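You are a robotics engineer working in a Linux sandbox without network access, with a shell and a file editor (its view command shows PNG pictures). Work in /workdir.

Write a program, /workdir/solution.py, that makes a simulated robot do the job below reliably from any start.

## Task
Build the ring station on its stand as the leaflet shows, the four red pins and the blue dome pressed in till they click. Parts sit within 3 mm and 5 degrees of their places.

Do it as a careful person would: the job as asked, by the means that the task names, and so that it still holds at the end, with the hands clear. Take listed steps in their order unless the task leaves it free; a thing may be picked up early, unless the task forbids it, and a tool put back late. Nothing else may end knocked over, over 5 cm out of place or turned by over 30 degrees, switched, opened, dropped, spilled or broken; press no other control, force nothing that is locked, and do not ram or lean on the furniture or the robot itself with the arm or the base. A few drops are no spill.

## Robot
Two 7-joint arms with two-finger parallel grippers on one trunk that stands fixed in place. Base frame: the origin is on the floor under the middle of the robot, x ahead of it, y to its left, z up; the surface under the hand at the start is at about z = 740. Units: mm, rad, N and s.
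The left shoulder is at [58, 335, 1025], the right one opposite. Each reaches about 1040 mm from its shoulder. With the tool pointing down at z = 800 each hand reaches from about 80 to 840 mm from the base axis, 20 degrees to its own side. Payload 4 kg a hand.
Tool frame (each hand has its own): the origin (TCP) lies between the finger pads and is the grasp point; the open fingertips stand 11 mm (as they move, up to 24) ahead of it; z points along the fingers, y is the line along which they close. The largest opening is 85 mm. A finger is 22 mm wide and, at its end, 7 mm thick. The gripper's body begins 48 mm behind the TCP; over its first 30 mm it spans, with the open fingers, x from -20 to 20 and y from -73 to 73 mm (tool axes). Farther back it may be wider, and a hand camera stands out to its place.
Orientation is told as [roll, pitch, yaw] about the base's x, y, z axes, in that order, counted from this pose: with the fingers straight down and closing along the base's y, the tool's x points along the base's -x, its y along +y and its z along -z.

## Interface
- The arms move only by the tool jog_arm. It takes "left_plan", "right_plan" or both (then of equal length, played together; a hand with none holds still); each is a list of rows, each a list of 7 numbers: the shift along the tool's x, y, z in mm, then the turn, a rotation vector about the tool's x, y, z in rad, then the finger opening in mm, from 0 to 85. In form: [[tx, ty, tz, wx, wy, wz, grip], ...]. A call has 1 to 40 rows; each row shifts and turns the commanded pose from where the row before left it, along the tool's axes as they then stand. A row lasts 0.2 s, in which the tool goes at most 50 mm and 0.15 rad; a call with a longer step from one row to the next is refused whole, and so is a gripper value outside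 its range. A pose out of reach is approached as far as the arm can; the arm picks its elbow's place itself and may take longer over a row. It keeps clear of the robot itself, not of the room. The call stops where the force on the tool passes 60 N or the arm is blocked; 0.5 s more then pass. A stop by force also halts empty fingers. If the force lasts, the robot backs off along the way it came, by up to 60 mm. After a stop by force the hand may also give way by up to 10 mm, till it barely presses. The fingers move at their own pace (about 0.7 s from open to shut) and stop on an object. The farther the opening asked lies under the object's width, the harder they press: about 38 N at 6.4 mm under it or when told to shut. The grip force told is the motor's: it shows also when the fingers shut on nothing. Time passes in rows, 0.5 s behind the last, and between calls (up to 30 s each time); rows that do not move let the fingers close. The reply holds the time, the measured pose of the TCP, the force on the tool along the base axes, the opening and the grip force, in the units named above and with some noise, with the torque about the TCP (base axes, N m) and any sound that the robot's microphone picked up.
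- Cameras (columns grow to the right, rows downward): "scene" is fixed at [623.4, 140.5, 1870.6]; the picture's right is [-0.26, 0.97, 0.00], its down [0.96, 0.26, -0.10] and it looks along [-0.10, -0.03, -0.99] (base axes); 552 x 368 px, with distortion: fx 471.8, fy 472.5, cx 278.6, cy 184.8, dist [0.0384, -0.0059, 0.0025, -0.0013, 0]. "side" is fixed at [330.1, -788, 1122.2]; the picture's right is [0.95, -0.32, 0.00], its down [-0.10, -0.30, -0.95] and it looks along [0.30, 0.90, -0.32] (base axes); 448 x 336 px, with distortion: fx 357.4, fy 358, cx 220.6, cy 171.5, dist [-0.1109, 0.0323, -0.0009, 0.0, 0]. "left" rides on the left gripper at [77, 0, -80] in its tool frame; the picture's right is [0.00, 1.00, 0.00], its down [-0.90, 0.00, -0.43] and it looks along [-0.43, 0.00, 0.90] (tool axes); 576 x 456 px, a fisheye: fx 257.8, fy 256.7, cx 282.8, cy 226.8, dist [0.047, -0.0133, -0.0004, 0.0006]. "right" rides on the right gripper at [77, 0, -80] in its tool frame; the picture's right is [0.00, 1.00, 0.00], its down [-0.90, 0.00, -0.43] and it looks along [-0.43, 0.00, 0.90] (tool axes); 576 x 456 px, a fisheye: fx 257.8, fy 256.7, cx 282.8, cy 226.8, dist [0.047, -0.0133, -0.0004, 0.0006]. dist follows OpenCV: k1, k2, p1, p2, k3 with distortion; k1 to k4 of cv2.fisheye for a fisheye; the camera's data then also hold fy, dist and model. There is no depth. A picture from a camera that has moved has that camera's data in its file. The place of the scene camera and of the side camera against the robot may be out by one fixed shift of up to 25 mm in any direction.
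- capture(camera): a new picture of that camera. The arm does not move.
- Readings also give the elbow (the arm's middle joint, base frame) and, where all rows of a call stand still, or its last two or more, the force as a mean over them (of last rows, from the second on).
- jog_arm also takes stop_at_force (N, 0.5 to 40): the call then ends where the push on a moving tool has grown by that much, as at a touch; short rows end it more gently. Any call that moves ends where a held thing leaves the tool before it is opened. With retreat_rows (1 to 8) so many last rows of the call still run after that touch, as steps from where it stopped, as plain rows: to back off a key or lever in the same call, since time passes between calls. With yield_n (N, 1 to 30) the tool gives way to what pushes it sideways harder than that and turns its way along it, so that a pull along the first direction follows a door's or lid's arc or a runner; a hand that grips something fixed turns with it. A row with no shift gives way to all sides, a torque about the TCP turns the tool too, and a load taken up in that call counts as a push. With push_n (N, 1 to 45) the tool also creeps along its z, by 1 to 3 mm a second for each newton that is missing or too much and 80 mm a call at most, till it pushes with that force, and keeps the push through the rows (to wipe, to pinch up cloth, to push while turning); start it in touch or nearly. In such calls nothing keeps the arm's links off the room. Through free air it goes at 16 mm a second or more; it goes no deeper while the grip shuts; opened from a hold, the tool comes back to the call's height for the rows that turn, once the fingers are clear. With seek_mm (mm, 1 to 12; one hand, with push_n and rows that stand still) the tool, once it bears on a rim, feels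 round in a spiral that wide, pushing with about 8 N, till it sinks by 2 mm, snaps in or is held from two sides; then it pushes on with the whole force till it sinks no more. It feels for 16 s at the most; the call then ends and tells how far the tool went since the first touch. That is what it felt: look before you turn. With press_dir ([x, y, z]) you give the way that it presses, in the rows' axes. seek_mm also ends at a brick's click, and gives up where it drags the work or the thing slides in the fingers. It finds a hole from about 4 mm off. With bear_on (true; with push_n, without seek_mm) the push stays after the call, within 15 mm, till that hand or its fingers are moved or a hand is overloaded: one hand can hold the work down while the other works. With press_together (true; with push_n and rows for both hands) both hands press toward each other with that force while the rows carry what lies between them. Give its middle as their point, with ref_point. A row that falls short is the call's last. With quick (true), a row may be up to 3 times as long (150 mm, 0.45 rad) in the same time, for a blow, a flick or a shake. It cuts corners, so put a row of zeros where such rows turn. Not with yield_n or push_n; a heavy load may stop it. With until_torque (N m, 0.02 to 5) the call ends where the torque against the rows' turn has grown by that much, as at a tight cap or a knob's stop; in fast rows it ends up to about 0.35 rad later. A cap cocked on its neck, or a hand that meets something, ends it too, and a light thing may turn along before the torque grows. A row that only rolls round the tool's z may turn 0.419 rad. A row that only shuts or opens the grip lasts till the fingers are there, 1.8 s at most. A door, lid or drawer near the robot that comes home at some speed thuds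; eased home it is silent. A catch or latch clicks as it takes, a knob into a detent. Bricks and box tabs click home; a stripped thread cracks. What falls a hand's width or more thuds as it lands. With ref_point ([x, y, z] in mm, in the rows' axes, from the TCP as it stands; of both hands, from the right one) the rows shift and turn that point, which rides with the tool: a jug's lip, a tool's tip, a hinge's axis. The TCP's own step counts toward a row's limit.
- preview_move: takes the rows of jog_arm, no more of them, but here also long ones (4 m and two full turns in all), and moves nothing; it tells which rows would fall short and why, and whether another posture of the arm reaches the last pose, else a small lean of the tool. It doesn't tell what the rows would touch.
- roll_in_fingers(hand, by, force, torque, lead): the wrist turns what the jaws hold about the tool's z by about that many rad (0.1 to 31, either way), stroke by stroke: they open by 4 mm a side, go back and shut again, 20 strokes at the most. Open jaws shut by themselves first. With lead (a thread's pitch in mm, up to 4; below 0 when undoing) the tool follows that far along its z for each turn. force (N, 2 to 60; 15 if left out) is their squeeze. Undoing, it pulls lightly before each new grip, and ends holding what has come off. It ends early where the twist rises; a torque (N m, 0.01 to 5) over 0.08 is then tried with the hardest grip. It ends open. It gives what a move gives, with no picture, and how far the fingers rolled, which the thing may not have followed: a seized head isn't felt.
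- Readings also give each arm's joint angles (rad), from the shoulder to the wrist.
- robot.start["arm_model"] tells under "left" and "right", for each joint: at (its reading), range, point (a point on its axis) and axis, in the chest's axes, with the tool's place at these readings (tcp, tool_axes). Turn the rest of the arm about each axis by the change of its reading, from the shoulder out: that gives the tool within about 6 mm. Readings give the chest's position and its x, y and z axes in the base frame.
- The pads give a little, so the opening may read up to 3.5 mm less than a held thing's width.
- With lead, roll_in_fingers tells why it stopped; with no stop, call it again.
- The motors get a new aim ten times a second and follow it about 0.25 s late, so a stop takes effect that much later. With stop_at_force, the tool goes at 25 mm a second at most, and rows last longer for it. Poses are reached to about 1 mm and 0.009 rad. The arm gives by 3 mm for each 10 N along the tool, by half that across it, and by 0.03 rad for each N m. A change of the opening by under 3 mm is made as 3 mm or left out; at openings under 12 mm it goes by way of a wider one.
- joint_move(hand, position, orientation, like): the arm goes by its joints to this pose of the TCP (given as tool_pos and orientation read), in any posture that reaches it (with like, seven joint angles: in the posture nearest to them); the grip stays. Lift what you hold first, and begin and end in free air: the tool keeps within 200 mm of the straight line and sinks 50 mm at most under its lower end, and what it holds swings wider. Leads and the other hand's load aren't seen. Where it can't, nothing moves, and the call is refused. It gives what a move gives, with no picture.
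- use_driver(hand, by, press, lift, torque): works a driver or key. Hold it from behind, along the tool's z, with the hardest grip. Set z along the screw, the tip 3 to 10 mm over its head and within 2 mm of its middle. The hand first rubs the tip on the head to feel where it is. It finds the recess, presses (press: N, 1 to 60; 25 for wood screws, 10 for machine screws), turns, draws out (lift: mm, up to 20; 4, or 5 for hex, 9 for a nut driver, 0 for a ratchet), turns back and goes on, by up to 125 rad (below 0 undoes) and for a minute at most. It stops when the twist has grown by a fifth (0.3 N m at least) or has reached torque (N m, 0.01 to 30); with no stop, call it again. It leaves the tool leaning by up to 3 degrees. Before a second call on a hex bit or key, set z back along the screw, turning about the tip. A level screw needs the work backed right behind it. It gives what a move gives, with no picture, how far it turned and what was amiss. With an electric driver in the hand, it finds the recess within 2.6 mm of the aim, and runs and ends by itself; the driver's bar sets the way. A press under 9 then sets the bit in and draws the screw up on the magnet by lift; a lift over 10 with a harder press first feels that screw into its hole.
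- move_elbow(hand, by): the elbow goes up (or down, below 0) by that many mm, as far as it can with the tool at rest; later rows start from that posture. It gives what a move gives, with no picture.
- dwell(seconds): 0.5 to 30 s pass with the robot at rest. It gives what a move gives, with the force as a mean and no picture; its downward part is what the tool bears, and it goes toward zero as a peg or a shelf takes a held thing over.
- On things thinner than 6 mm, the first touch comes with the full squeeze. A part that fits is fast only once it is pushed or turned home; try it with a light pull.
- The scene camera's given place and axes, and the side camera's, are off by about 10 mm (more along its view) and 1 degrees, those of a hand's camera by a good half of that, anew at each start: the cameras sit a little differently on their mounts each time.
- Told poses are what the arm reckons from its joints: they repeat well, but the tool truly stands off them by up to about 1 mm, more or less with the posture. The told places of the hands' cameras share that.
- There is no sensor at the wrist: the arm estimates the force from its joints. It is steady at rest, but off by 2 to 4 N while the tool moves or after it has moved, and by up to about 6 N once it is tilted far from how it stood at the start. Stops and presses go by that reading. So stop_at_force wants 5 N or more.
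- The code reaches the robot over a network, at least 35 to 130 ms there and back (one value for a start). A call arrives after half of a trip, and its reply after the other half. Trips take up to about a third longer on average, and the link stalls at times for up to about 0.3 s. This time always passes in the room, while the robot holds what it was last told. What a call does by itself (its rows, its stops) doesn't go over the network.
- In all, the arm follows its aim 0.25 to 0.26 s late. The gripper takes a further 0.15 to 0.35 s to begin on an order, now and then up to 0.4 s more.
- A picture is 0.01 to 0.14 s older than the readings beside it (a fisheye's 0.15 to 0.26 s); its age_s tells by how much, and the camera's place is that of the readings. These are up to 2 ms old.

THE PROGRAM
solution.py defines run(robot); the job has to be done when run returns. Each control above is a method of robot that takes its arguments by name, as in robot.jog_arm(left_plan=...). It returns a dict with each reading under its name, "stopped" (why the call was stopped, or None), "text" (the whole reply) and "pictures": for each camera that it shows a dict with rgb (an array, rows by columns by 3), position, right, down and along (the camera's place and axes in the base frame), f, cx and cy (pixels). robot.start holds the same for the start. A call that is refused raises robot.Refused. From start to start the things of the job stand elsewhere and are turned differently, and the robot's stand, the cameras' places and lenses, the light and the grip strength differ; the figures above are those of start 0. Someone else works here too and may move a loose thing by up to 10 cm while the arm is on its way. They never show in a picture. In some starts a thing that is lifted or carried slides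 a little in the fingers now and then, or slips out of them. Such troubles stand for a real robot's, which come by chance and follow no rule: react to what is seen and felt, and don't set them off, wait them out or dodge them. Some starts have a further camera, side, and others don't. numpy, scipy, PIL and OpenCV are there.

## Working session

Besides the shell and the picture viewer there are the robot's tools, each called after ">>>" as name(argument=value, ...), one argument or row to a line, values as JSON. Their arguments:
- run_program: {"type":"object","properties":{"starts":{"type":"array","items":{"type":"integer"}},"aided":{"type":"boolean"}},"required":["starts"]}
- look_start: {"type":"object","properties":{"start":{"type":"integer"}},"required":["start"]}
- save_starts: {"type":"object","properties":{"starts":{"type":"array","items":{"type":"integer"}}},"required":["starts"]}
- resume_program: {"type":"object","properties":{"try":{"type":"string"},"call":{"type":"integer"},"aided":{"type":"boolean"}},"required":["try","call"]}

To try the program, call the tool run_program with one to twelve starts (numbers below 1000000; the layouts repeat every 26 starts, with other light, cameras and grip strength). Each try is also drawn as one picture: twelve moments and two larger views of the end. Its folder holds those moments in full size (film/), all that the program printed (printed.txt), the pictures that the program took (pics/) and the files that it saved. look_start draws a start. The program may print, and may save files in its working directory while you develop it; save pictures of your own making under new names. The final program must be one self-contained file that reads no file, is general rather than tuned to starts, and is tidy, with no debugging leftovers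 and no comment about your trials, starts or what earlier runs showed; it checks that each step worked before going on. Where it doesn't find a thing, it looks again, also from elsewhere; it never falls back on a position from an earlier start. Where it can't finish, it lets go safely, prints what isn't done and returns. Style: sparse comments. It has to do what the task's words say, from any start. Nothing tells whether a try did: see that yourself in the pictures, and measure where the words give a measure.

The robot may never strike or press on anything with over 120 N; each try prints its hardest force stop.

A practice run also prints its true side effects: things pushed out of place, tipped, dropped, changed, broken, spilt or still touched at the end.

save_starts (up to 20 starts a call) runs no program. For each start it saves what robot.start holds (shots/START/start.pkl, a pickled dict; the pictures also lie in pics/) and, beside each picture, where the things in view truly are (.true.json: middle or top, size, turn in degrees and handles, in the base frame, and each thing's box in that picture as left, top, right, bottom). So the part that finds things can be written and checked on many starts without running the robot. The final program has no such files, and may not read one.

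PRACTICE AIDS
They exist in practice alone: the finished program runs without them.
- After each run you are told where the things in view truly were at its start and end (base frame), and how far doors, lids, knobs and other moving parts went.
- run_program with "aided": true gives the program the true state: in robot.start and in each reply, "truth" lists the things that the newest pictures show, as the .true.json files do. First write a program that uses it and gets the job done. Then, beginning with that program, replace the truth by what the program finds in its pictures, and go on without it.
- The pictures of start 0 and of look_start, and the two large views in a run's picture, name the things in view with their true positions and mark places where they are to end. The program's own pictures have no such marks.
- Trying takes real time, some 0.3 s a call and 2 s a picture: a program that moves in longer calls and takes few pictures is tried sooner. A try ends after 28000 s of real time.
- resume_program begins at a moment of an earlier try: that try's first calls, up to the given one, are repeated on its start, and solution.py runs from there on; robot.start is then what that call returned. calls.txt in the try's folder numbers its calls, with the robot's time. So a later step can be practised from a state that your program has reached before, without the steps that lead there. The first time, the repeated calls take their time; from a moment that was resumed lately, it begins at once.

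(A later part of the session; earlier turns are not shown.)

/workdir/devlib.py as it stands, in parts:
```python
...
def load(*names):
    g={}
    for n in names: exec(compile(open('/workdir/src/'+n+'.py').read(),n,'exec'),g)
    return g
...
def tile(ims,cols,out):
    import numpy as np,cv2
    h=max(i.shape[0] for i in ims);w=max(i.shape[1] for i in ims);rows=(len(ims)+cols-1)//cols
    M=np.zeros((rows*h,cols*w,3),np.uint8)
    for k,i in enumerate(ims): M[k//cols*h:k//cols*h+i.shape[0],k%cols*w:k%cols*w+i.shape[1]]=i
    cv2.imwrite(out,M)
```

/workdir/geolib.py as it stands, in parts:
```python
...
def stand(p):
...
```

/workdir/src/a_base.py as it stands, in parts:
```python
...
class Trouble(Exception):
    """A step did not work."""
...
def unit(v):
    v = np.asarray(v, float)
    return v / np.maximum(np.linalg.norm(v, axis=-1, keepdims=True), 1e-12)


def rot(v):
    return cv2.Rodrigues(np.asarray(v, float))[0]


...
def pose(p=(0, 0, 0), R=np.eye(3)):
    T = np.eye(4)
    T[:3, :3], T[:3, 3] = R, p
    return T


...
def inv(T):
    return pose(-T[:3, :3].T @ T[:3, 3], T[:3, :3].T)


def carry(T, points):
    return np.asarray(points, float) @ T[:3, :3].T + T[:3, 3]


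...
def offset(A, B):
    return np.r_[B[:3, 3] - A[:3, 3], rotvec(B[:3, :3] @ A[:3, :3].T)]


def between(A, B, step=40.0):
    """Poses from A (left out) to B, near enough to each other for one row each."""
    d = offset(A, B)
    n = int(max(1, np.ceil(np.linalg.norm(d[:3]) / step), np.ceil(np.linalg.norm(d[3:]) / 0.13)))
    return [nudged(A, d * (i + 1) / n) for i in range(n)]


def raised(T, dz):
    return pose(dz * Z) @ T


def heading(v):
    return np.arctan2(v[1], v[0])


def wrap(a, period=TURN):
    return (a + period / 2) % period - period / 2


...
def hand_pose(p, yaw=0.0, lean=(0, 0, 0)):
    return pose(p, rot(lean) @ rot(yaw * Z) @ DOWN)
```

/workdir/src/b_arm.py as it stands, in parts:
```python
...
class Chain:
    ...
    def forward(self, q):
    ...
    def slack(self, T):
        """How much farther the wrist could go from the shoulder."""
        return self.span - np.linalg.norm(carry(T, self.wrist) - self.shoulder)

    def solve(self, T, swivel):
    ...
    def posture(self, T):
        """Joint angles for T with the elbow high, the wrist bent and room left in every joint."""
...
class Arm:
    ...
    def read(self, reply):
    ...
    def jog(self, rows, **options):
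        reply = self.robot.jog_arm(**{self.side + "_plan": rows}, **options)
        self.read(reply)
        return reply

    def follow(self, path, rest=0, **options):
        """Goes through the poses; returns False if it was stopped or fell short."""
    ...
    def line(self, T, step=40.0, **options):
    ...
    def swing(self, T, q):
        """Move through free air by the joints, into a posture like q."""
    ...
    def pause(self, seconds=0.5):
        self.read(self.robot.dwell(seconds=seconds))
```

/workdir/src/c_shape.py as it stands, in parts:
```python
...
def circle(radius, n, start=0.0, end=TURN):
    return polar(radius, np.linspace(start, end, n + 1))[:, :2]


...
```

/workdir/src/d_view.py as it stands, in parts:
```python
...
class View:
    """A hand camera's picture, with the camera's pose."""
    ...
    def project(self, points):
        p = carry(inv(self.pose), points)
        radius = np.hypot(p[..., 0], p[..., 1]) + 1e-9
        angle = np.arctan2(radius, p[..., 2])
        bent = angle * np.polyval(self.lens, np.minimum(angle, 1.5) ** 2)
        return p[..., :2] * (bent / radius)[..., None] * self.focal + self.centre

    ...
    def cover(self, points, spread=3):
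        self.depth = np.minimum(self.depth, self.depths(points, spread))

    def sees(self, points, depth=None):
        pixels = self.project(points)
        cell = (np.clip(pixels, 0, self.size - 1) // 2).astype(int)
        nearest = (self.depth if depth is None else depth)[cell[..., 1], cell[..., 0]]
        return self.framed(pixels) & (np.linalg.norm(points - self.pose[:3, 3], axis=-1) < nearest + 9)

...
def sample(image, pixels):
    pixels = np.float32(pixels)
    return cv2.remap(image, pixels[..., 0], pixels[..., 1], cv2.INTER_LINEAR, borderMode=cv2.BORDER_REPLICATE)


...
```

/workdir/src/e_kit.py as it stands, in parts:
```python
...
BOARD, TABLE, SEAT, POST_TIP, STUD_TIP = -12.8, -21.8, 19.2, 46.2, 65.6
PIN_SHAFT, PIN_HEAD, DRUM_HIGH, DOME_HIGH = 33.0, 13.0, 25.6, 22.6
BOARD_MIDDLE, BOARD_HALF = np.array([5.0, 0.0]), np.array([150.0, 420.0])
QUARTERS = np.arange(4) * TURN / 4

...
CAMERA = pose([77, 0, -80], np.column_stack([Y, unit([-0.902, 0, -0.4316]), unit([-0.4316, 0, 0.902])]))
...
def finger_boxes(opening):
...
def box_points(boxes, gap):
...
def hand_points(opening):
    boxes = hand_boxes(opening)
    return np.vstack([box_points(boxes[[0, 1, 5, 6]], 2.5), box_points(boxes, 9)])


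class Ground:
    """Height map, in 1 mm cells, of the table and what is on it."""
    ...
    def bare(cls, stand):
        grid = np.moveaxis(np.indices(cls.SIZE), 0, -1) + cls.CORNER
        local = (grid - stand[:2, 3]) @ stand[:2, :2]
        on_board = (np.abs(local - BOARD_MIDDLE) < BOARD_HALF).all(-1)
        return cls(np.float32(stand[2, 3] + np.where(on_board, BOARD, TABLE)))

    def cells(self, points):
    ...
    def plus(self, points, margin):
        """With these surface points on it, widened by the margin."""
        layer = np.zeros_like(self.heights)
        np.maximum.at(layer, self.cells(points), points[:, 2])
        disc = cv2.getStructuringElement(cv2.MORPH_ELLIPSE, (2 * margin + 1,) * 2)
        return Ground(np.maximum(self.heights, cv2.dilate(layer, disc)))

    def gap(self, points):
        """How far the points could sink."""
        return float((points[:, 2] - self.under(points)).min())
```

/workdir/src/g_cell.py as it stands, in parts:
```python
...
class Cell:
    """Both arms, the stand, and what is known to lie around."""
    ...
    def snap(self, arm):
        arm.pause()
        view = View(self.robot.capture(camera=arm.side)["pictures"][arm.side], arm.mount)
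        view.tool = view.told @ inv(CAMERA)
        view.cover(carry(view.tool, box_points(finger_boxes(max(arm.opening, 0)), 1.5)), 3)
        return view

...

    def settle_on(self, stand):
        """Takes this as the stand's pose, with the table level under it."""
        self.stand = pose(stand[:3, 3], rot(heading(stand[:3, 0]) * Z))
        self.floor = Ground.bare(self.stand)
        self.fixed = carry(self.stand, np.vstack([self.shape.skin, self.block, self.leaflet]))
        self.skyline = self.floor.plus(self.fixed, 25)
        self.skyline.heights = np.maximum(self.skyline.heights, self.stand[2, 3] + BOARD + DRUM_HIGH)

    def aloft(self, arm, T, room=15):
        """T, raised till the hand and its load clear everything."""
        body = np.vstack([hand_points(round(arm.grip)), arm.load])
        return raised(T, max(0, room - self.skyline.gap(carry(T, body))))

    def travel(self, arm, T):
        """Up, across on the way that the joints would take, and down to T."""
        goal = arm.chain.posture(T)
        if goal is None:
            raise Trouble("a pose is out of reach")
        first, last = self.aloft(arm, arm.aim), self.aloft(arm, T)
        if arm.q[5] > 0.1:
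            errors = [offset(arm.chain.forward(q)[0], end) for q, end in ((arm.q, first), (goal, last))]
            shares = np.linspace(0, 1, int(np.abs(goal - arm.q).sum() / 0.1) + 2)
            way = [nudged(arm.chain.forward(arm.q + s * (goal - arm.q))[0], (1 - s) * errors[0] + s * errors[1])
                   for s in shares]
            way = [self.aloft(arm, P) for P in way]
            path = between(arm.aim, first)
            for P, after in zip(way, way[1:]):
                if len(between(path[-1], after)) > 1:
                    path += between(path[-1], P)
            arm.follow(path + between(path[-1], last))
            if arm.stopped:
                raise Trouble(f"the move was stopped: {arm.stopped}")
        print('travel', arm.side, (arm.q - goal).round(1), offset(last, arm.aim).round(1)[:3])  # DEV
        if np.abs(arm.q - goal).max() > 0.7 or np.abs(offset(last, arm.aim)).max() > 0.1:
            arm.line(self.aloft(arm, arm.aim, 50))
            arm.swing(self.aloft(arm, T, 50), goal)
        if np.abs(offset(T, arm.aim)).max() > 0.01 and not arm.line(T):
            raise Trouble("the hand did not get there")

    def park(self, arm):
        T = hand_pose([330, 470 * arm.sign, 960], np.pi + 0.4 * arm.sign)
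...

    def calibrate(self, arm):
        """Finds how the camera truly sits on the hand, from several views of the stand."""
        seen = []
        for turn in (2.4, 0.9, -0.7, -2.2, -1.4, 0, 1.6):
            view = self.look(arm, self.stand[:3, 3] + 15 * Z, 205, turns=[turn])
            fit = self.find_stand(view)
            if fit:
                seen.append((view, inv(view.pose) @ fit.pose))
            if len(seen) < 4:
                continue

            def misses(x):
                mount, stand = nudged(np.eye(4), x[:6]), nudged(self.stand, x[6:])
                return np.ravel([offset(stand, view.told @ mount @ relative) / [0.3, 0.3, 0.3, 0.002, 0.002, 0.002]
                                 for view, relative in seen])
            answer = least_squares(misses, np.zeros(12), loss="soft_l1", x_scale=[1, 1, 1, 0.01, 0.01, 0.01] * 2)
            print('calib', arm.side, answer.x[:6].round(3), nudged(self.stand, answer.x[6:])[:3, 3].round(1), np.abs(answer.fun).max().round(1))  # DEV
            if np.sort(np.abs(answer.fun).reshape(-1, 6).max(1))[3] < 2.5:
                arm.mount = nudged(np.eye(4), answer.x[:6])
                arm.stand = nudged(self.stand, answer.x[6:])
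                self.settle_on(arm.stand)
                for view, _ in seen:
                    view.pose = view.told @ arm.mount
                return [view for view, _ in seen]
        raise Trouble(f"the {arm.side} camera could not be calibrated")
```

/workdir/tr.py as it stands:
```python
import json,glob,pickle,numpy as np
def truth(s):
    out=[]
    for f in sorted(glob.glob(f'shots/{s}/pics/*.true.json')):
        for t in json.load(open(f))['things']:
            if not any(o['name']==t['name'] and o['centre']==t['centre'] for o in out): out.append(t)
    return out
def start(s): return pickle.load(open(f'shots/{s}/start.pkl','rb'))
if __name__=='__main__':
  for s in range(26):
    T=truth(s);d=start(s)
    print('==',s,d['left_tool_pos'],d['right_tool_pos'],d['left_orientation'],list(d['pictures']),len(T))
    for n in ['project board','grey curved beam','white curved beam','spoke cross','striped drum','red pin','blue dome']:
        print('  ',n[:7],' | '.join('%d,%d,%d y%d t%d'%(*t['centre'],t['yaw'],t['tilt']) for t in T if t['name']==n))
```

View /workdir/v/m.png

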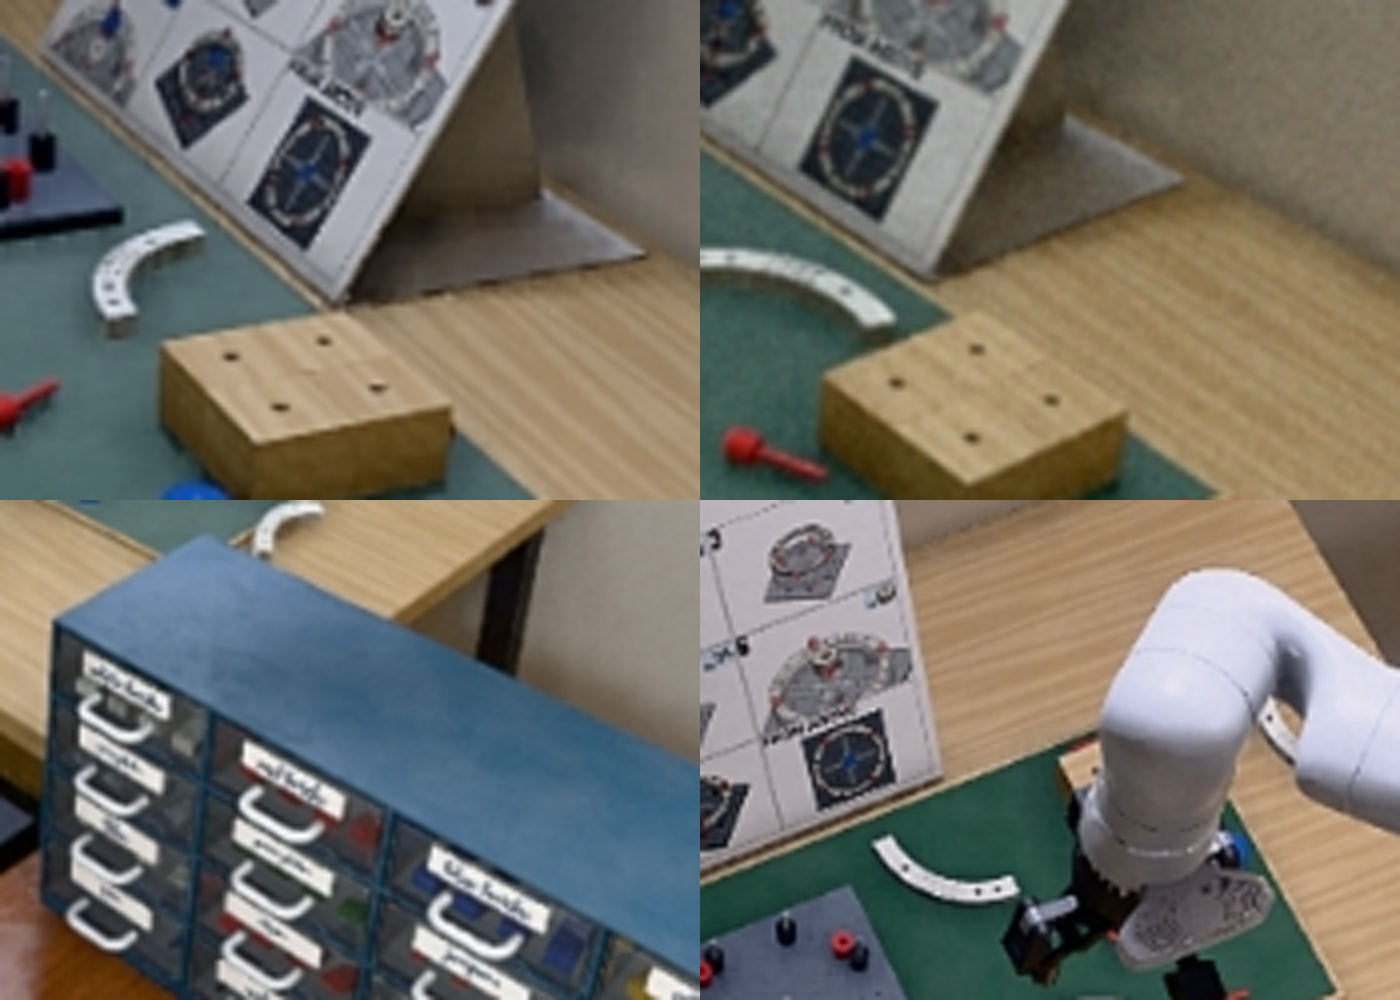

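View /workdir/v/m2.png

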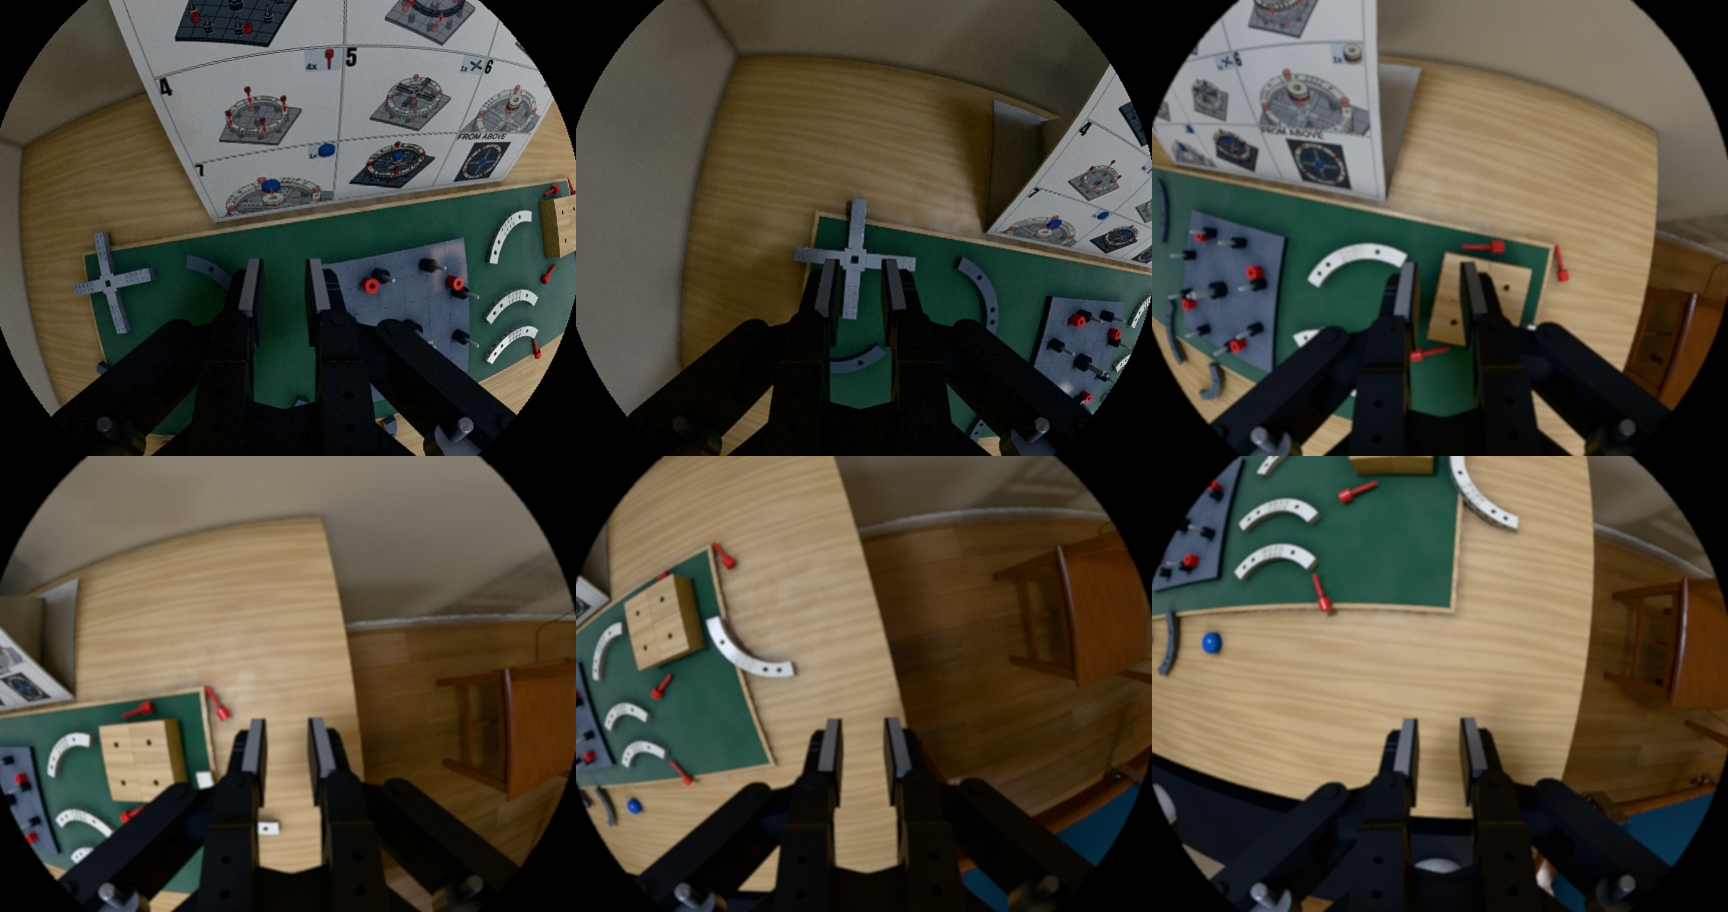

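```bash
cd /workdir; cat > dset.py <<'EOF'
from devlib import *
g=load('a_base','b_arm','c_shape','d_view','e_kit','g_cell');globals().update(g)
np.set_printoptions(suppress=True,precision=2,linewidth=170)
def dataset(folder):
    d=pickle.load(open(f'/workdir/runs/{folder}/data.pkl','rb'))
    for x in d['data']:
        v=View(x['pic'],d['mount'][x['side']]);v.tool=v.told@inv(CAMERA);v.side=x['side'];v.tag=x['tag']
        v.cover(carry(v.tool, box_points(finger_boxes(max(x['opening'],0)),1.5)),3)
        tr=x['truth'];v.truth=tr['things'] if isinstance(tr,dict) else tr
        x['view']=v
    d['views']=[x['view'] for x in d['data']]
    return d
EOF
cat > t3.py <<'EOF'
from dset import *
ims=[]
for f in ('009_start7','009_start24'):
    d=dataset(f);S=d['stand']['right'];print(S[:3,3])
    xs=np.arange(500,-500,-2.);ys=np.arange(800,-800,-2.)
    P=np.stack(np.meshgrid(xs,ys,indexing='ij'),-1)+S[:2,3];P=np.dstack([P,np.full(P.shape[:2],740.)])
    acc=0;W=0
    for v in d['views']:
        if v.tag!='survey':continue
        px=v.project(P);w=v.sees(P)*(v.pose[2,3]-740)**8/np.linalg.norm(P-v.pose[:3,3],axis=2)**8
        acc=acc+sample(v.rgb,px)*w[...,None];W=W+w[...,None]
    im=np.uint8(acc/(W+1e-12))[...,::-1].copy()
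    for k in range(0,800,50): cv2.line(im,(k,0),(k,8),(255,255,255));cv2.putText(im,str(800-2*k),(k,20),0,.3,(255,255,255))
    for k in range(0,500,50): cv2.line(im,(0,k),(8,k),(255,255,255));cv2.putText(im,str(500-2*k),(10,k),0,.3,(255,255,255))
    ims.append(im)
tile(ims,2,'v/m.png')
EOF
python t3.py
```

```text
[623.47 100.4  763.  ]
[624.13 -49.64 762.4 ]
```

View /workdir/v/m.png

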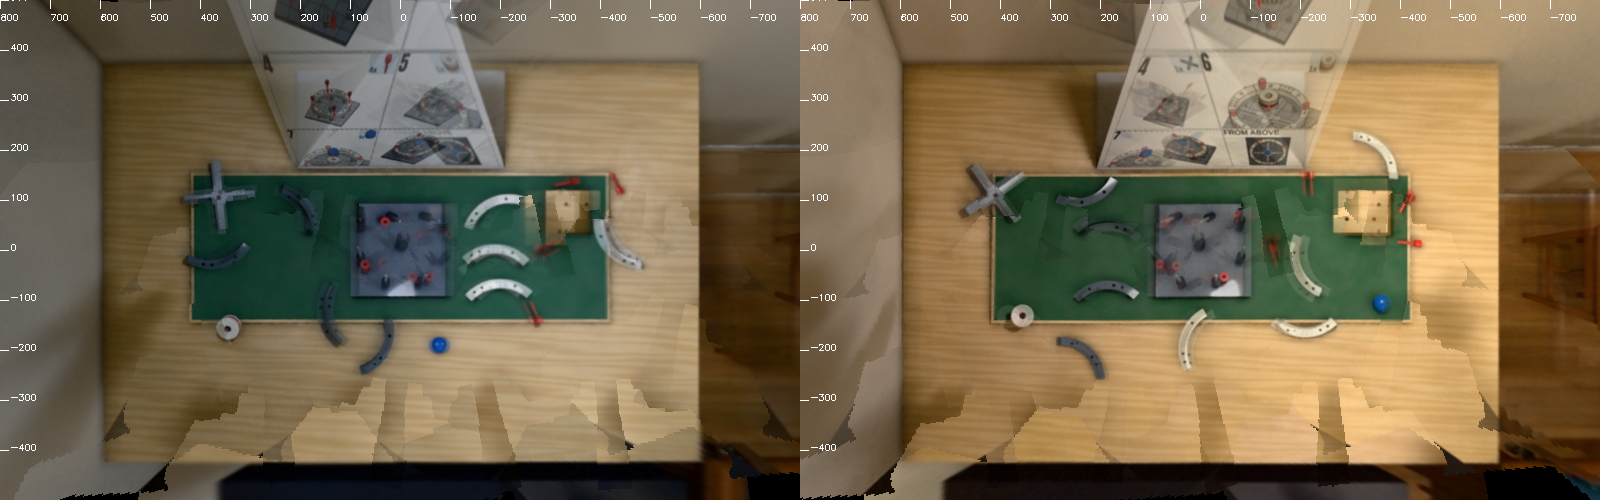

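```bash
cd /workdir; cat > t3.py <<'EOF'
from dset import *
ims=[]
d=dataset('009_start24');S=d['stand']['right']
for i in (4,5,6,7,9,10):
    v=d['views'][i];print(i,v.pose[:3,3],v.tool[:3,3])
    im=np.uint8(255*(v.rgb/255)**.6)[...,::-1].copy()
    for (x,y),c in (((380,605),(0,0,255)),((420,650),(0,255,0)),((480,700),(255,0,0))):
        for p in v.project(np.array([[S[0,3]+x,S[1,3]+y,z] for z in range(740,1100,20)])): cv2.circle(im,tuple(int(k) for k in p),1,c,-1)
    ims.append(im)
tile(ims,3,'v/m.png')
EOF
python t3.py
```

```text
4 [ 754.84  225.37 1047.47] [724.44 232.68 937.07]
5 [ 756.33  459.44 1047.57] [725.21 456.23 937.17]
6 [ 622.33  504.22 1043.29] [565.67 491.98 944.27]
7 [ 458.47  355.01 1041.89] [401.35 354.07 942.38]
9 [726.39 308.88 902.66] [716.77 383.9  816.38]
10 [725.39 426.35 903.56] [718.4  351.97 816.47]
```

View /workdir/v/m.png

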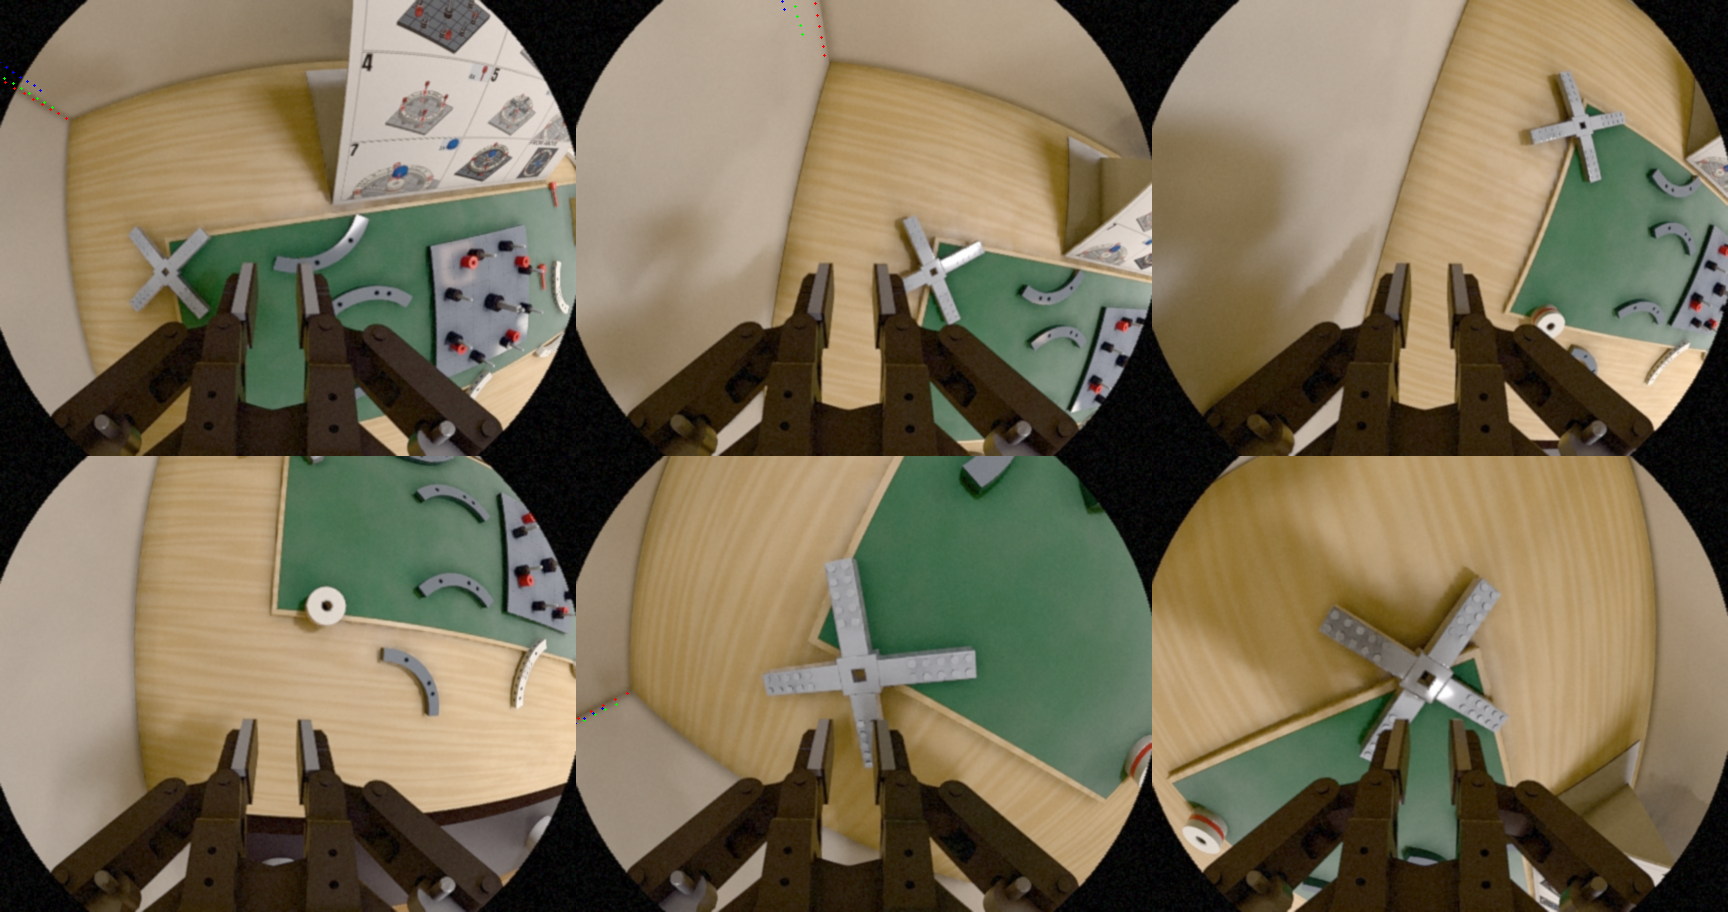

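```bash
cd /workdir; cat > src/run_t.py <<'EOF'
def run(robot):
    import time
    np.set_printoptions(suppress=True,linewidth=150,precision=2)
    a=Arm(robot,'right')
    def show(n,t0):
        print(n,a.q,[l for l in a.text.split('\n') if 'right_elbow' in l or l.startswith('t:')],round(time.time()-t0,1),a.at[:3,3])
    T=hand_pose([600,-250,950],np.pi);t=time.time();a.swing(T,a.chain.posture(T));show('swing',t)
    t=time.time();a.jog([[0,0,0,0,0,.4,85]]*5);show('roll fast',t)
    t=time.time();a.jog([[0,0,0,0,0,-.4,85]]*10);show('roll fast back',t)
    t=time.time();a.jog([[0,0,0,0,0,.125,85]]*32);show('roll slow',t)
    t=time.time();a.read(robot.move_elbow(hand='right',by=200));show('elbow',t);print(a.text[-300:])
    t=time.time();a.jog([[2,0,0,0,0,-.125,85]]*32);show('roll+shift',t)
    t=time.time();a.pause(3);show('dwell',t)
    t=time.time();a.jog([[0,0,0,0,0,0,85]]*15);show('still',t)
    t=time.time();a.read(robot.move_elbow(hand='right',by=200));show('elbow',t)
    t=time.time();a.jog([[0,0,5,0,0,0,85]]*10+[[0,0,-5,0,0,0,85]]*10);show('updown',t)
    T=hand_pose([600,-250,950],np.pi-2);t=time.time();a.swing(T,a.chain.posture(T));show('swing',t)
    T=hand_pose([600,0,950],np.pi+2);t=time.time();a.swing(T,a.chain.posture(T));show('swing',t)
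EOF
cat src/a_base.py src/b_arm.py src/run_t.py > solution.py
```

```text
(no output)
```

>>> run_program(
  starts=[0],
)

```text
start 0: the program ran to its end; ended at 68 s after 12 calls; force stops 0; side effects: none; picture: runs/011_start0/film.png
truly, at the start (base frame, mm): grey curved beam middle [550.0, 299.0, 755.0], turned 80.0 degrees; white curved beam middle [848.0, -182.0, 747.0], turned 146.0 degrees; grey curved beam middle [454.0, 189.0, 746.0], turned -99.0 degrees; white curved beam middle [631.0, -47.0, 756.0], turned -6.0 degrees; grey curved beam middle [527.0, 518.0, 755.0], turned 128.0 degrees; white curved beam middle [493.0, -139.0, 756.0], turned -43.0 degrees; grey curved beam middle [669.0, 324.0, 755.0], turned 149.0 degrees; white curved beam middle [731.0, -91.0, 756.0], turned -93.0 degrees; spoke cross middle [688.0, 490.0, 756.0], turned 118.0 degrees; striped drum middle [461.0, 302.0, 758.0], turned 73.0 degrees; red pin middle [668.0, -351.0, 747.0], turned -74.0 degrees; red pin middle [760.0, -328.0, 750.0], turned -59.0 degrees; red pin middle [714.0, -330.0, 747.0], turned -73.0 degrees; red pin middle [818.0, -274.0, 747.0], turned -102.0 degrees; blue dome middle [614.0, -304.0, 760.0], turned 47.0 degrees; project board middle [628.0, 100.0, 762.0], turned -90.0 degrees
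truly, at the end (base frame, mm): grey curved beam middle [550.0, 299.0, 755.0], turned 80.0 degrees; white curved beam middle [848.0, -182.0, 747.0], turned 146.0 degrees; grey curved beam middle [454.0, 189.0, 746.0], turned -99.0 degrees; white curved beam middle [631.0, -47.0, 756.0], turned -6.0 degrees; grey curved beam middle [527.0, 518.0, 755.0], turned 128.0 degrees; white curved beam middle [493.0, -139.0, 756.0], turned -43.0 degrees; grey curved beam middle [669.0, 324.0, 755.0], turned 149.0 degrees; white curved beam middle [731.0, -91.0, 756.0], turned -93.0 degrees; spoke cross middle [688.0, 490.0, 756.0], turned 118.0 degrees; striped drum middle [461.0, 302.0, 758.0], turned 73.0 degrees; red pin middle [668.0, -351.0, 747.0], turned -74.0 degrees; red pin middle [760.0, -328.0, 750.0], turned -59.0 degrees; red pin middle [714.0, -330.0, 747.0], turned -73.0 degrees; red pin middle [818.0, -274.0, 747.0], turned -102.0 degrees; blue dome middle [614.0, -304.0, 760.0], turned 47.0 degrees; project board middle [628.0, 100.0, 762.0], turned -90.0 degrees
swing [ 0.15  0.64  0.    1.27 -0.    1.24 -0.14] ['t: 8.3', 'right_elbow: [307.9, -299.0, 1363.2]'] 2.8 [ 599.5 -249.7  949.6]
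roll fast [ 0.74  0.96  1.39  1.3  -0.94  1.58 -1.5 ] ['t: 10.5', 'right_elbow: [323.0, -102.0, 1260.9]'] 1.1 [ 600.6 -250.2  950.2]
roll fast back [-0.4   1.03 -1.4   1.25  1.01  1.59  1.2 ] ['t: 14.1', 'right_elbow: [384.0, -479.9, 1247.0]'] 1.3 [ 600.2 -249.9  950.2]
roll slow [-0.14  0.7  -0.54  1.26  0.35  1.27 -2.4 ] ['t: 21.1', 'right_elbow: [324.0, -373.0, 1349.9]'] 2.7 [ 600.1 -249.7  950. ]
elbow [ 0.08  0.64 -0.12  1.27  0.08  1.23 -2.2 ] ['t: 22.9', 'right_elbow: [310.1, -316.1, 1363.1]'] 0.8 [ 600.2 -249.8  949.9]
3
right_gripper_force: 0.1
right_joint angles: [0.077, 0.639, -0.124, 1.274, 0.079, 1.229, -2.203]
right_elbow: [310.1, -316.1, 1363.1]
right hand out of reach, approached as far as the arm can: row 1
chest position: [-0.1, 0.1, 1024.7]
chest axes: [[1.0, 0.0, 0.0], [0.0, 1.0, 0.0], [0.0, 0.0, 1.0]]
roll+shift [-0.28  0.9  -1.    1.12  0.73  1.46  1.42] ['t: 30.0', 'right_elbow: [372.2, -429.1, 1290.1]'] 2.6 [ 628.7 -251.9  949.8]
dwell [-0.28  0.9  -1.    1.12  0.73  1.46  1.41] ['t: 33.6', 'right_elbow: [371.0, -429.1, 1290.1]'] 1.5 [ 628.7 -251.8  950.1]
still [-0.28  0.9  -1.    1.12  0.73  1.46  1.41] ['t: 37.3', 'right_elbow: [371.0, -429.1, 1290.1]'] 1.3 [ 628.7 -251.8  950.1]
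elbow [ 0.06  0.71 -0.15  1.14  0.1   1.3   1.8 ] ['t: 39.8', 'right_elbow: [333.7, -320.0, 1343.9]'] 1.0 [ 628.8 -251.7  949.9]
updown [ 0.07  0.71 -0.13  1.14  0.09  1.3   1.8 ] ['t: 44.5', 'right_elbow: [332.8, -317.1, 1343.9]'] 1.5 [ 629.3 -251.9  950.7]
swing [ 0.17  0.63  0.05  1.28 -0.03  1.23 -2.12] ['t: 56.7', 'right_elbow: [306.1, -292.0, 1363.9]'] 4.0 [ 599.9 -249.7  949.8]
swing [ 0.54  0.86 -0.03  0.83  0.02  1.45  1.44] ['t: 67.8', 'right_elbow: [337.2, -170.0, 1298.0]'] 4.6 [599.5   0.3 950.2]
```

```bash
cd /workdir; python - <<'EOF'
s=open('src/g_cell.py').read()
a=s.index('    def settle_on(');b=s.index('    def calibrate(')
s=s[:a]+'''    def settle_on(self, stand):
        """Takes this as the stand's pose, with the table level under it."""
        self.stand = pose(stand[:3, 3], rot(heading(stand[:3, 0]) * Z))
        self.floor = Ground.bare(self.stand)
        self.fixed = carry(self.stand, np.vstack([self.shape.skin, self.block, self.leaflet]))
        roof = carry(self.stand, box_points(np.array([[-85, -85, 70, 85, 85, 70]]), 10))
        self.skyline = self.floor.plus(np.vstack([self.fixed, roof]), 20)
        self.skyline.heights = np.maximum(self.skyline.heights, self.stand[2, 3] + BOARD + DRUM_HIGH)

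    def headroom(self, arm, T):
        return self.skyline.gap(carry(T, np.vstack([hand_points(round(arm.grip)), arm.load])))

    def aloft(self, arm, T, room=12):
        """T, raised till the hand and its load clear everything."""
        return raised(T, max(0, room - self.headroom(arm, T)))

    def travel(self, arm, T, detour=True):
        """Up, across and down to T: in a straight line if the wrist turns little, else by the joints."""
        first, last = self.aloft(arm, arm.aim), self.aloft(arm, T)
        for _ in range(4):
            start, goal = arm.chain.solve(first, arm.q[2]), arm.chain.posture(last)
            if goal is None or start is None:
                break
            start[6] = arm.q[6] + wrap(start[6] - arm.q[6])
            straight = np.abs(goal - arm.q)[[2, 4, 6]].max() < 0.6 and arm.q[5] > 0.2
            way = between(first, last, 25) if straight else \\
                [arm.chain.forward(start + share * (goal - start))[0] for share in np.linspace(0, 1, 25)]
            lack = 8 - min(self.headroom(arm, P) for P in way)
            if lack > 0:
                first, last = raised(first, lack + 6), raised(last, lack + 6)
                continue
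            if straight:
                done = arm.follow(between(arm.aim, first) + between(first, last) + between(last, T))
            else:
                arm.line(first)
                arm.swing(last, goal)
                done = arm.line(T)
            print('travel', arm.side, straight, done, (arm.q - goal).round(1), first[2, 3].round(), last[2, 3].round())  # DEV
            if done:
                return
            if arm.stopped:
                raise Trouble(f"a move was stopped: {arm.stopped}")
            break
        if not detour:
            raise Trouble("found no way to a pose")
        hub = hand_pose([430, self.stand[1, 3] / 2 + 230 * arm.sign, 960], np.pi)
        arm.line(self.aloft(arm, arm.aim, 40))
        arm.swing(hub, arm.chain.posture(hub))
        self.travel(arm, T, False)

    def park(self, arm):
        spot = np.array([320, 390 * arm.sign, 940])
        if np.linalg.norm(arm.aim[:3, 3] - spot) > 20:
            turn = np.clip(-arm.sign * arm.q[6], -2.4, 2.4)
            self.travel(arm, hand_pose(spot, heading(arm.chain.shoulder - spot) + turn))

    def vantage(self, arm, point, distance, turns=(0, 0.8, -0.8, 1.6, -1.6), leans=(0, 0.25, 0.5)):
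        """The handiest pose from which the camera sees the point from about that far."""
        away = unit((point - arm.chain.shoulder) * [1, 1, 0])
        options = []
        for turn, lean, back in itertools.product(turns, leans, (0, 30, 60, 100, 160)):
            T = hand_pose((0, 0, 0), heading(-away) + turn, lean * np.cross(away, Z))
            T[:3, 3] = point - carry(T @ CAMERA, distance * Z) - back * away
            T = self.aloft(arm, T)
            slant = np.linalg.norm(unit(carry(T @ CAMERA, 0 * Z) - point)[:2])
            options.append((slant + back / 200 + 0.15 * np.linalg.norm(offset(arm.aim, T)[3:]), T))
        for _, T in sorted(options, key=lambda option: option[0]):
            if arm.chain.slack(T) > 15 and arm.chain.posture(T) is not None:
                return T
        raise Trouble("no place to look from")

    def look(self, arm, point, distance, **options):
        self.travel(arm, self.vantage(arm, np.array(point, float), distance, **options))
        return self.snap(arm)

'''+s[b:]
s=s.replace('''        for turn in (2.4, 0.9, -0.7, -2.2, -1.4, 0, 1.6):
            view = self.look(arm, self.stand[:3, 3] + 15 * Z, 205, turns=[turn])
''','''        for turn, lean in [(2.2, 0.42), (0.9, 0.03), (-0.4, 0.5), (-1.7, 0.03), (-1, 0.3), (0.2, 0), (1.5, 0.3)]:
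            view = self.look(arm, self.stand[:3, 3] + 15 * Z, 205, turns=[-turn * arm.sign], leans=[lean])
''')
open('src/g_cell.py','w').write(s)
s=open('src/e_kit.py').read()
s=s.replace('''        return cls(np.float32(stand[2, 3] + np.where(on_board, BOARD, TABLE)))
''','''        in_wall = (local > WALLS - 20).any(-1)
        return cls(np.float32(stand[2, 3] + np.where(on_board, BOARD, TABLE) + 1000 * in_wall))
''')
s=s.replace("QUARTERS = np","WALLS = np.array([380.0, 600.0])\nQUARTERS = np")
open('src/e_kit.py','w').write(s)
s=open('src/a_base.py').read()
s=s.replace('''    n = int(max(1, np.ceil(np.linalg.norm(d[:3]) / step), np.ceil(np.linalg.norm(d[3:]) / 0.13)))
''','''    n = int(np.ceil(max(np.linalg.norm(d[:3]) / step, np.linalg.norm(d[3:]) / 0.1) - 1e-3))
''')
open('src/a_base.py','w').write(s)
s=open('src/g_cell.py').read()
s=s.replace("lack = 8 - min(self.headroom(arm, P) for P in way)","lack = 8 - min(self.headroom(arm, P) for P in way + [last])")
open('src/g_cell.py','w').write(s)
EOF
cat > t4.py <<'EOF'
from dset import *
from tr import start
class R: pass
ims=[]
for s,st in ((1,(673,-50)),(0,(623,100)),(4,(673,100)),(3,(623,-50))):
    r=R();r.start=start(s);cell=Cell(r);cell.settle_on(pose([*st,761.7]))
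    xs=np.arange(380,-420,-4.);ys=np.arange(600,-600,-4.)
    P=np.stack(np.meshgrid(xs,ys,indexing='ij'),-1)+st;P=np.dstack([P,np.full(P.shape[:2],750.)]);best=np.zeros(P.shape[:2]);n=best*0
    for a in cell.arms:
        a.grip=85
        Ts=[cell.vantage(a,cell.stand[:3,3]+15*Z,205,turns=[-t*a.sign],leans=[l]) for t,l in [(2.2, 0.42), (0.9, 0.03), (-0.4, 0.5), (-1.7, 0.03)]]
        Ts+=[cell.vantage(a,carry(cell.stand,[x,y*a.sign,-5]),290,turns=[0]) for x,y in [(70,210),(130,410),(-70,420),(-250,330),(-230,100)]]
        for T in Ts:
            v=View(r.start['pictures'][a.side]);v.pose=T@CAMERA;v.cover(carry(T, box_points(finger_boxes(85),1.5)),3);v.cover(cell.fixed,5)
            c=v.sees(P)*(v.pose[2,3]-750)/np.linalg.norm(P-v.pose[:3,3],axis=2);best=np.maximum(best,c);n+=c>.7
            if s==1: print(a.side,T[:3,3],(T@CAMERA)[:3,3],a.chain.posture(T))
    ims+=[cv2.resize(cv2.applyColorMap(np.uint8(np.clip(x,0,1)*255),cv2.COLORMAP_JET),None,fx=1.4,fy=1.4) for x in ((best-.5)*2,n/4)]
tile(ims,4,'v/m.png')
EOF
python t4.py
```

```text
left [626.61 -31.83 872.89] [530.83 -45.2  927.46] [0.57 0.75 0.   1.42 0.01 0.55 2.19]
left [646.19 -43.78 881.79] [ 652.59 -119.03  963.19] [0.57 1.09 0.   0.57 0.   1.45 0.89]
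left [640.64 -24.4  873.85] [676.81 -11.71 978.06] [ 0.54  0.74  0.    1.49 -0.02  0.42 -0.36]
left [649.73 -21.94 881.53] [679.91  49.27 961.2 ] [ 0.54  1.05  0.    0.65 -0.    1.41 -1.67]
left [699.62 171.13 939.16] [ 727.92  163.87 1046.28] [ 0.24  0.61  0.    1.5  -0.01  0.54  0.02]
left [758.24 358.52 939.16] [ 787.44  359.49 1046.28] [-0.05  0.69  0.    1.33 -0.01  0.62  0.02]
left [558.3  367.16 939.16] [ 587.46  369.01 1046.28] [-0.08  0.3   0.    2.03 -0.03  0.31  0.04]
left [424.73 279.74 944.57] [ 478.92  271.48 1041.13] [ 0.13  0.11  0.    2.14 -0.01  0.64  0.03]
left [444.4   48.96 944.57] [ 488.38   16.24 1041.13] [ 0.63  0.34  0.    1.83 -0.    0.72  0.02]
right [624.69 -62.19 872.89] [531.36 -36.87 927.46] [0.44 0.66 0.   1.61 0.01 0.45 2.19]
right [672.83 -40.16 881.79] [688.66  33.68 963.19] [0.44 1.02 0.   0.72 0.   1.37 0.89]
right [637.67 -71.32 873.85] [671.96 -88.47 978.06] [ 0.41  0.65  0.    1.67 -0.03  0.32 -0.35]
right [673.6  -62.28 881.53] [ 694.57 -136.72  961.2 ] [ 0.41  0.99  0.    0.78 -0.    1.34 -1.67]
right [ 698.48 -264.89  939.16] [ 727.53 -261.7  1046.28] [ 0.1   0.57  0.    1.56 -0.01  0.51  0.02]
right [ 758.83 -452.59  939.16] [ 787.65 -457.42 1046.28] [-0.18  0.71  0.    1.29 -0.01  0.64  0.02]
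right [ 559.53 -459.23  939.16] [ 587.89 -466.26 1046.28] [-0.26  0.33  0.    1.98 -0.03  0.33  0.04]
right [ 424.73 -380.21  944.57] [ 479.14 -386.92 1041.13] [-0.15  0.11  0.    2.14 -0.01  0.64  0.03]
right [ 444.57 -149.24  944.57] [ 493.96 -125.46 1041.13] [ 0.43  0.23  0.    1.98 -0.01  0.67  0.02]Traceback (most recent call last):
  File "/workdir/t4.py", line 11, in <module>
    Ts=[cell.vantage(a,cell.stand[:3,3]+15*Z,205,turns=[-t*a.sign],leans=[l]) for t,l in [(2.2, 0.42), (0.9, 0.03), (-0.4, 0.5), (-1.7, 0.03)]]
        ~~~~~~~~~~~~^^^^^^^^^^^^^^^^^^^^^^^^^^^^^^^^^^^^^^^^^^^^^^^^^^^^^^^^^
  File "g_cell", line 110, in vantage
Trouble: no place to look from
```

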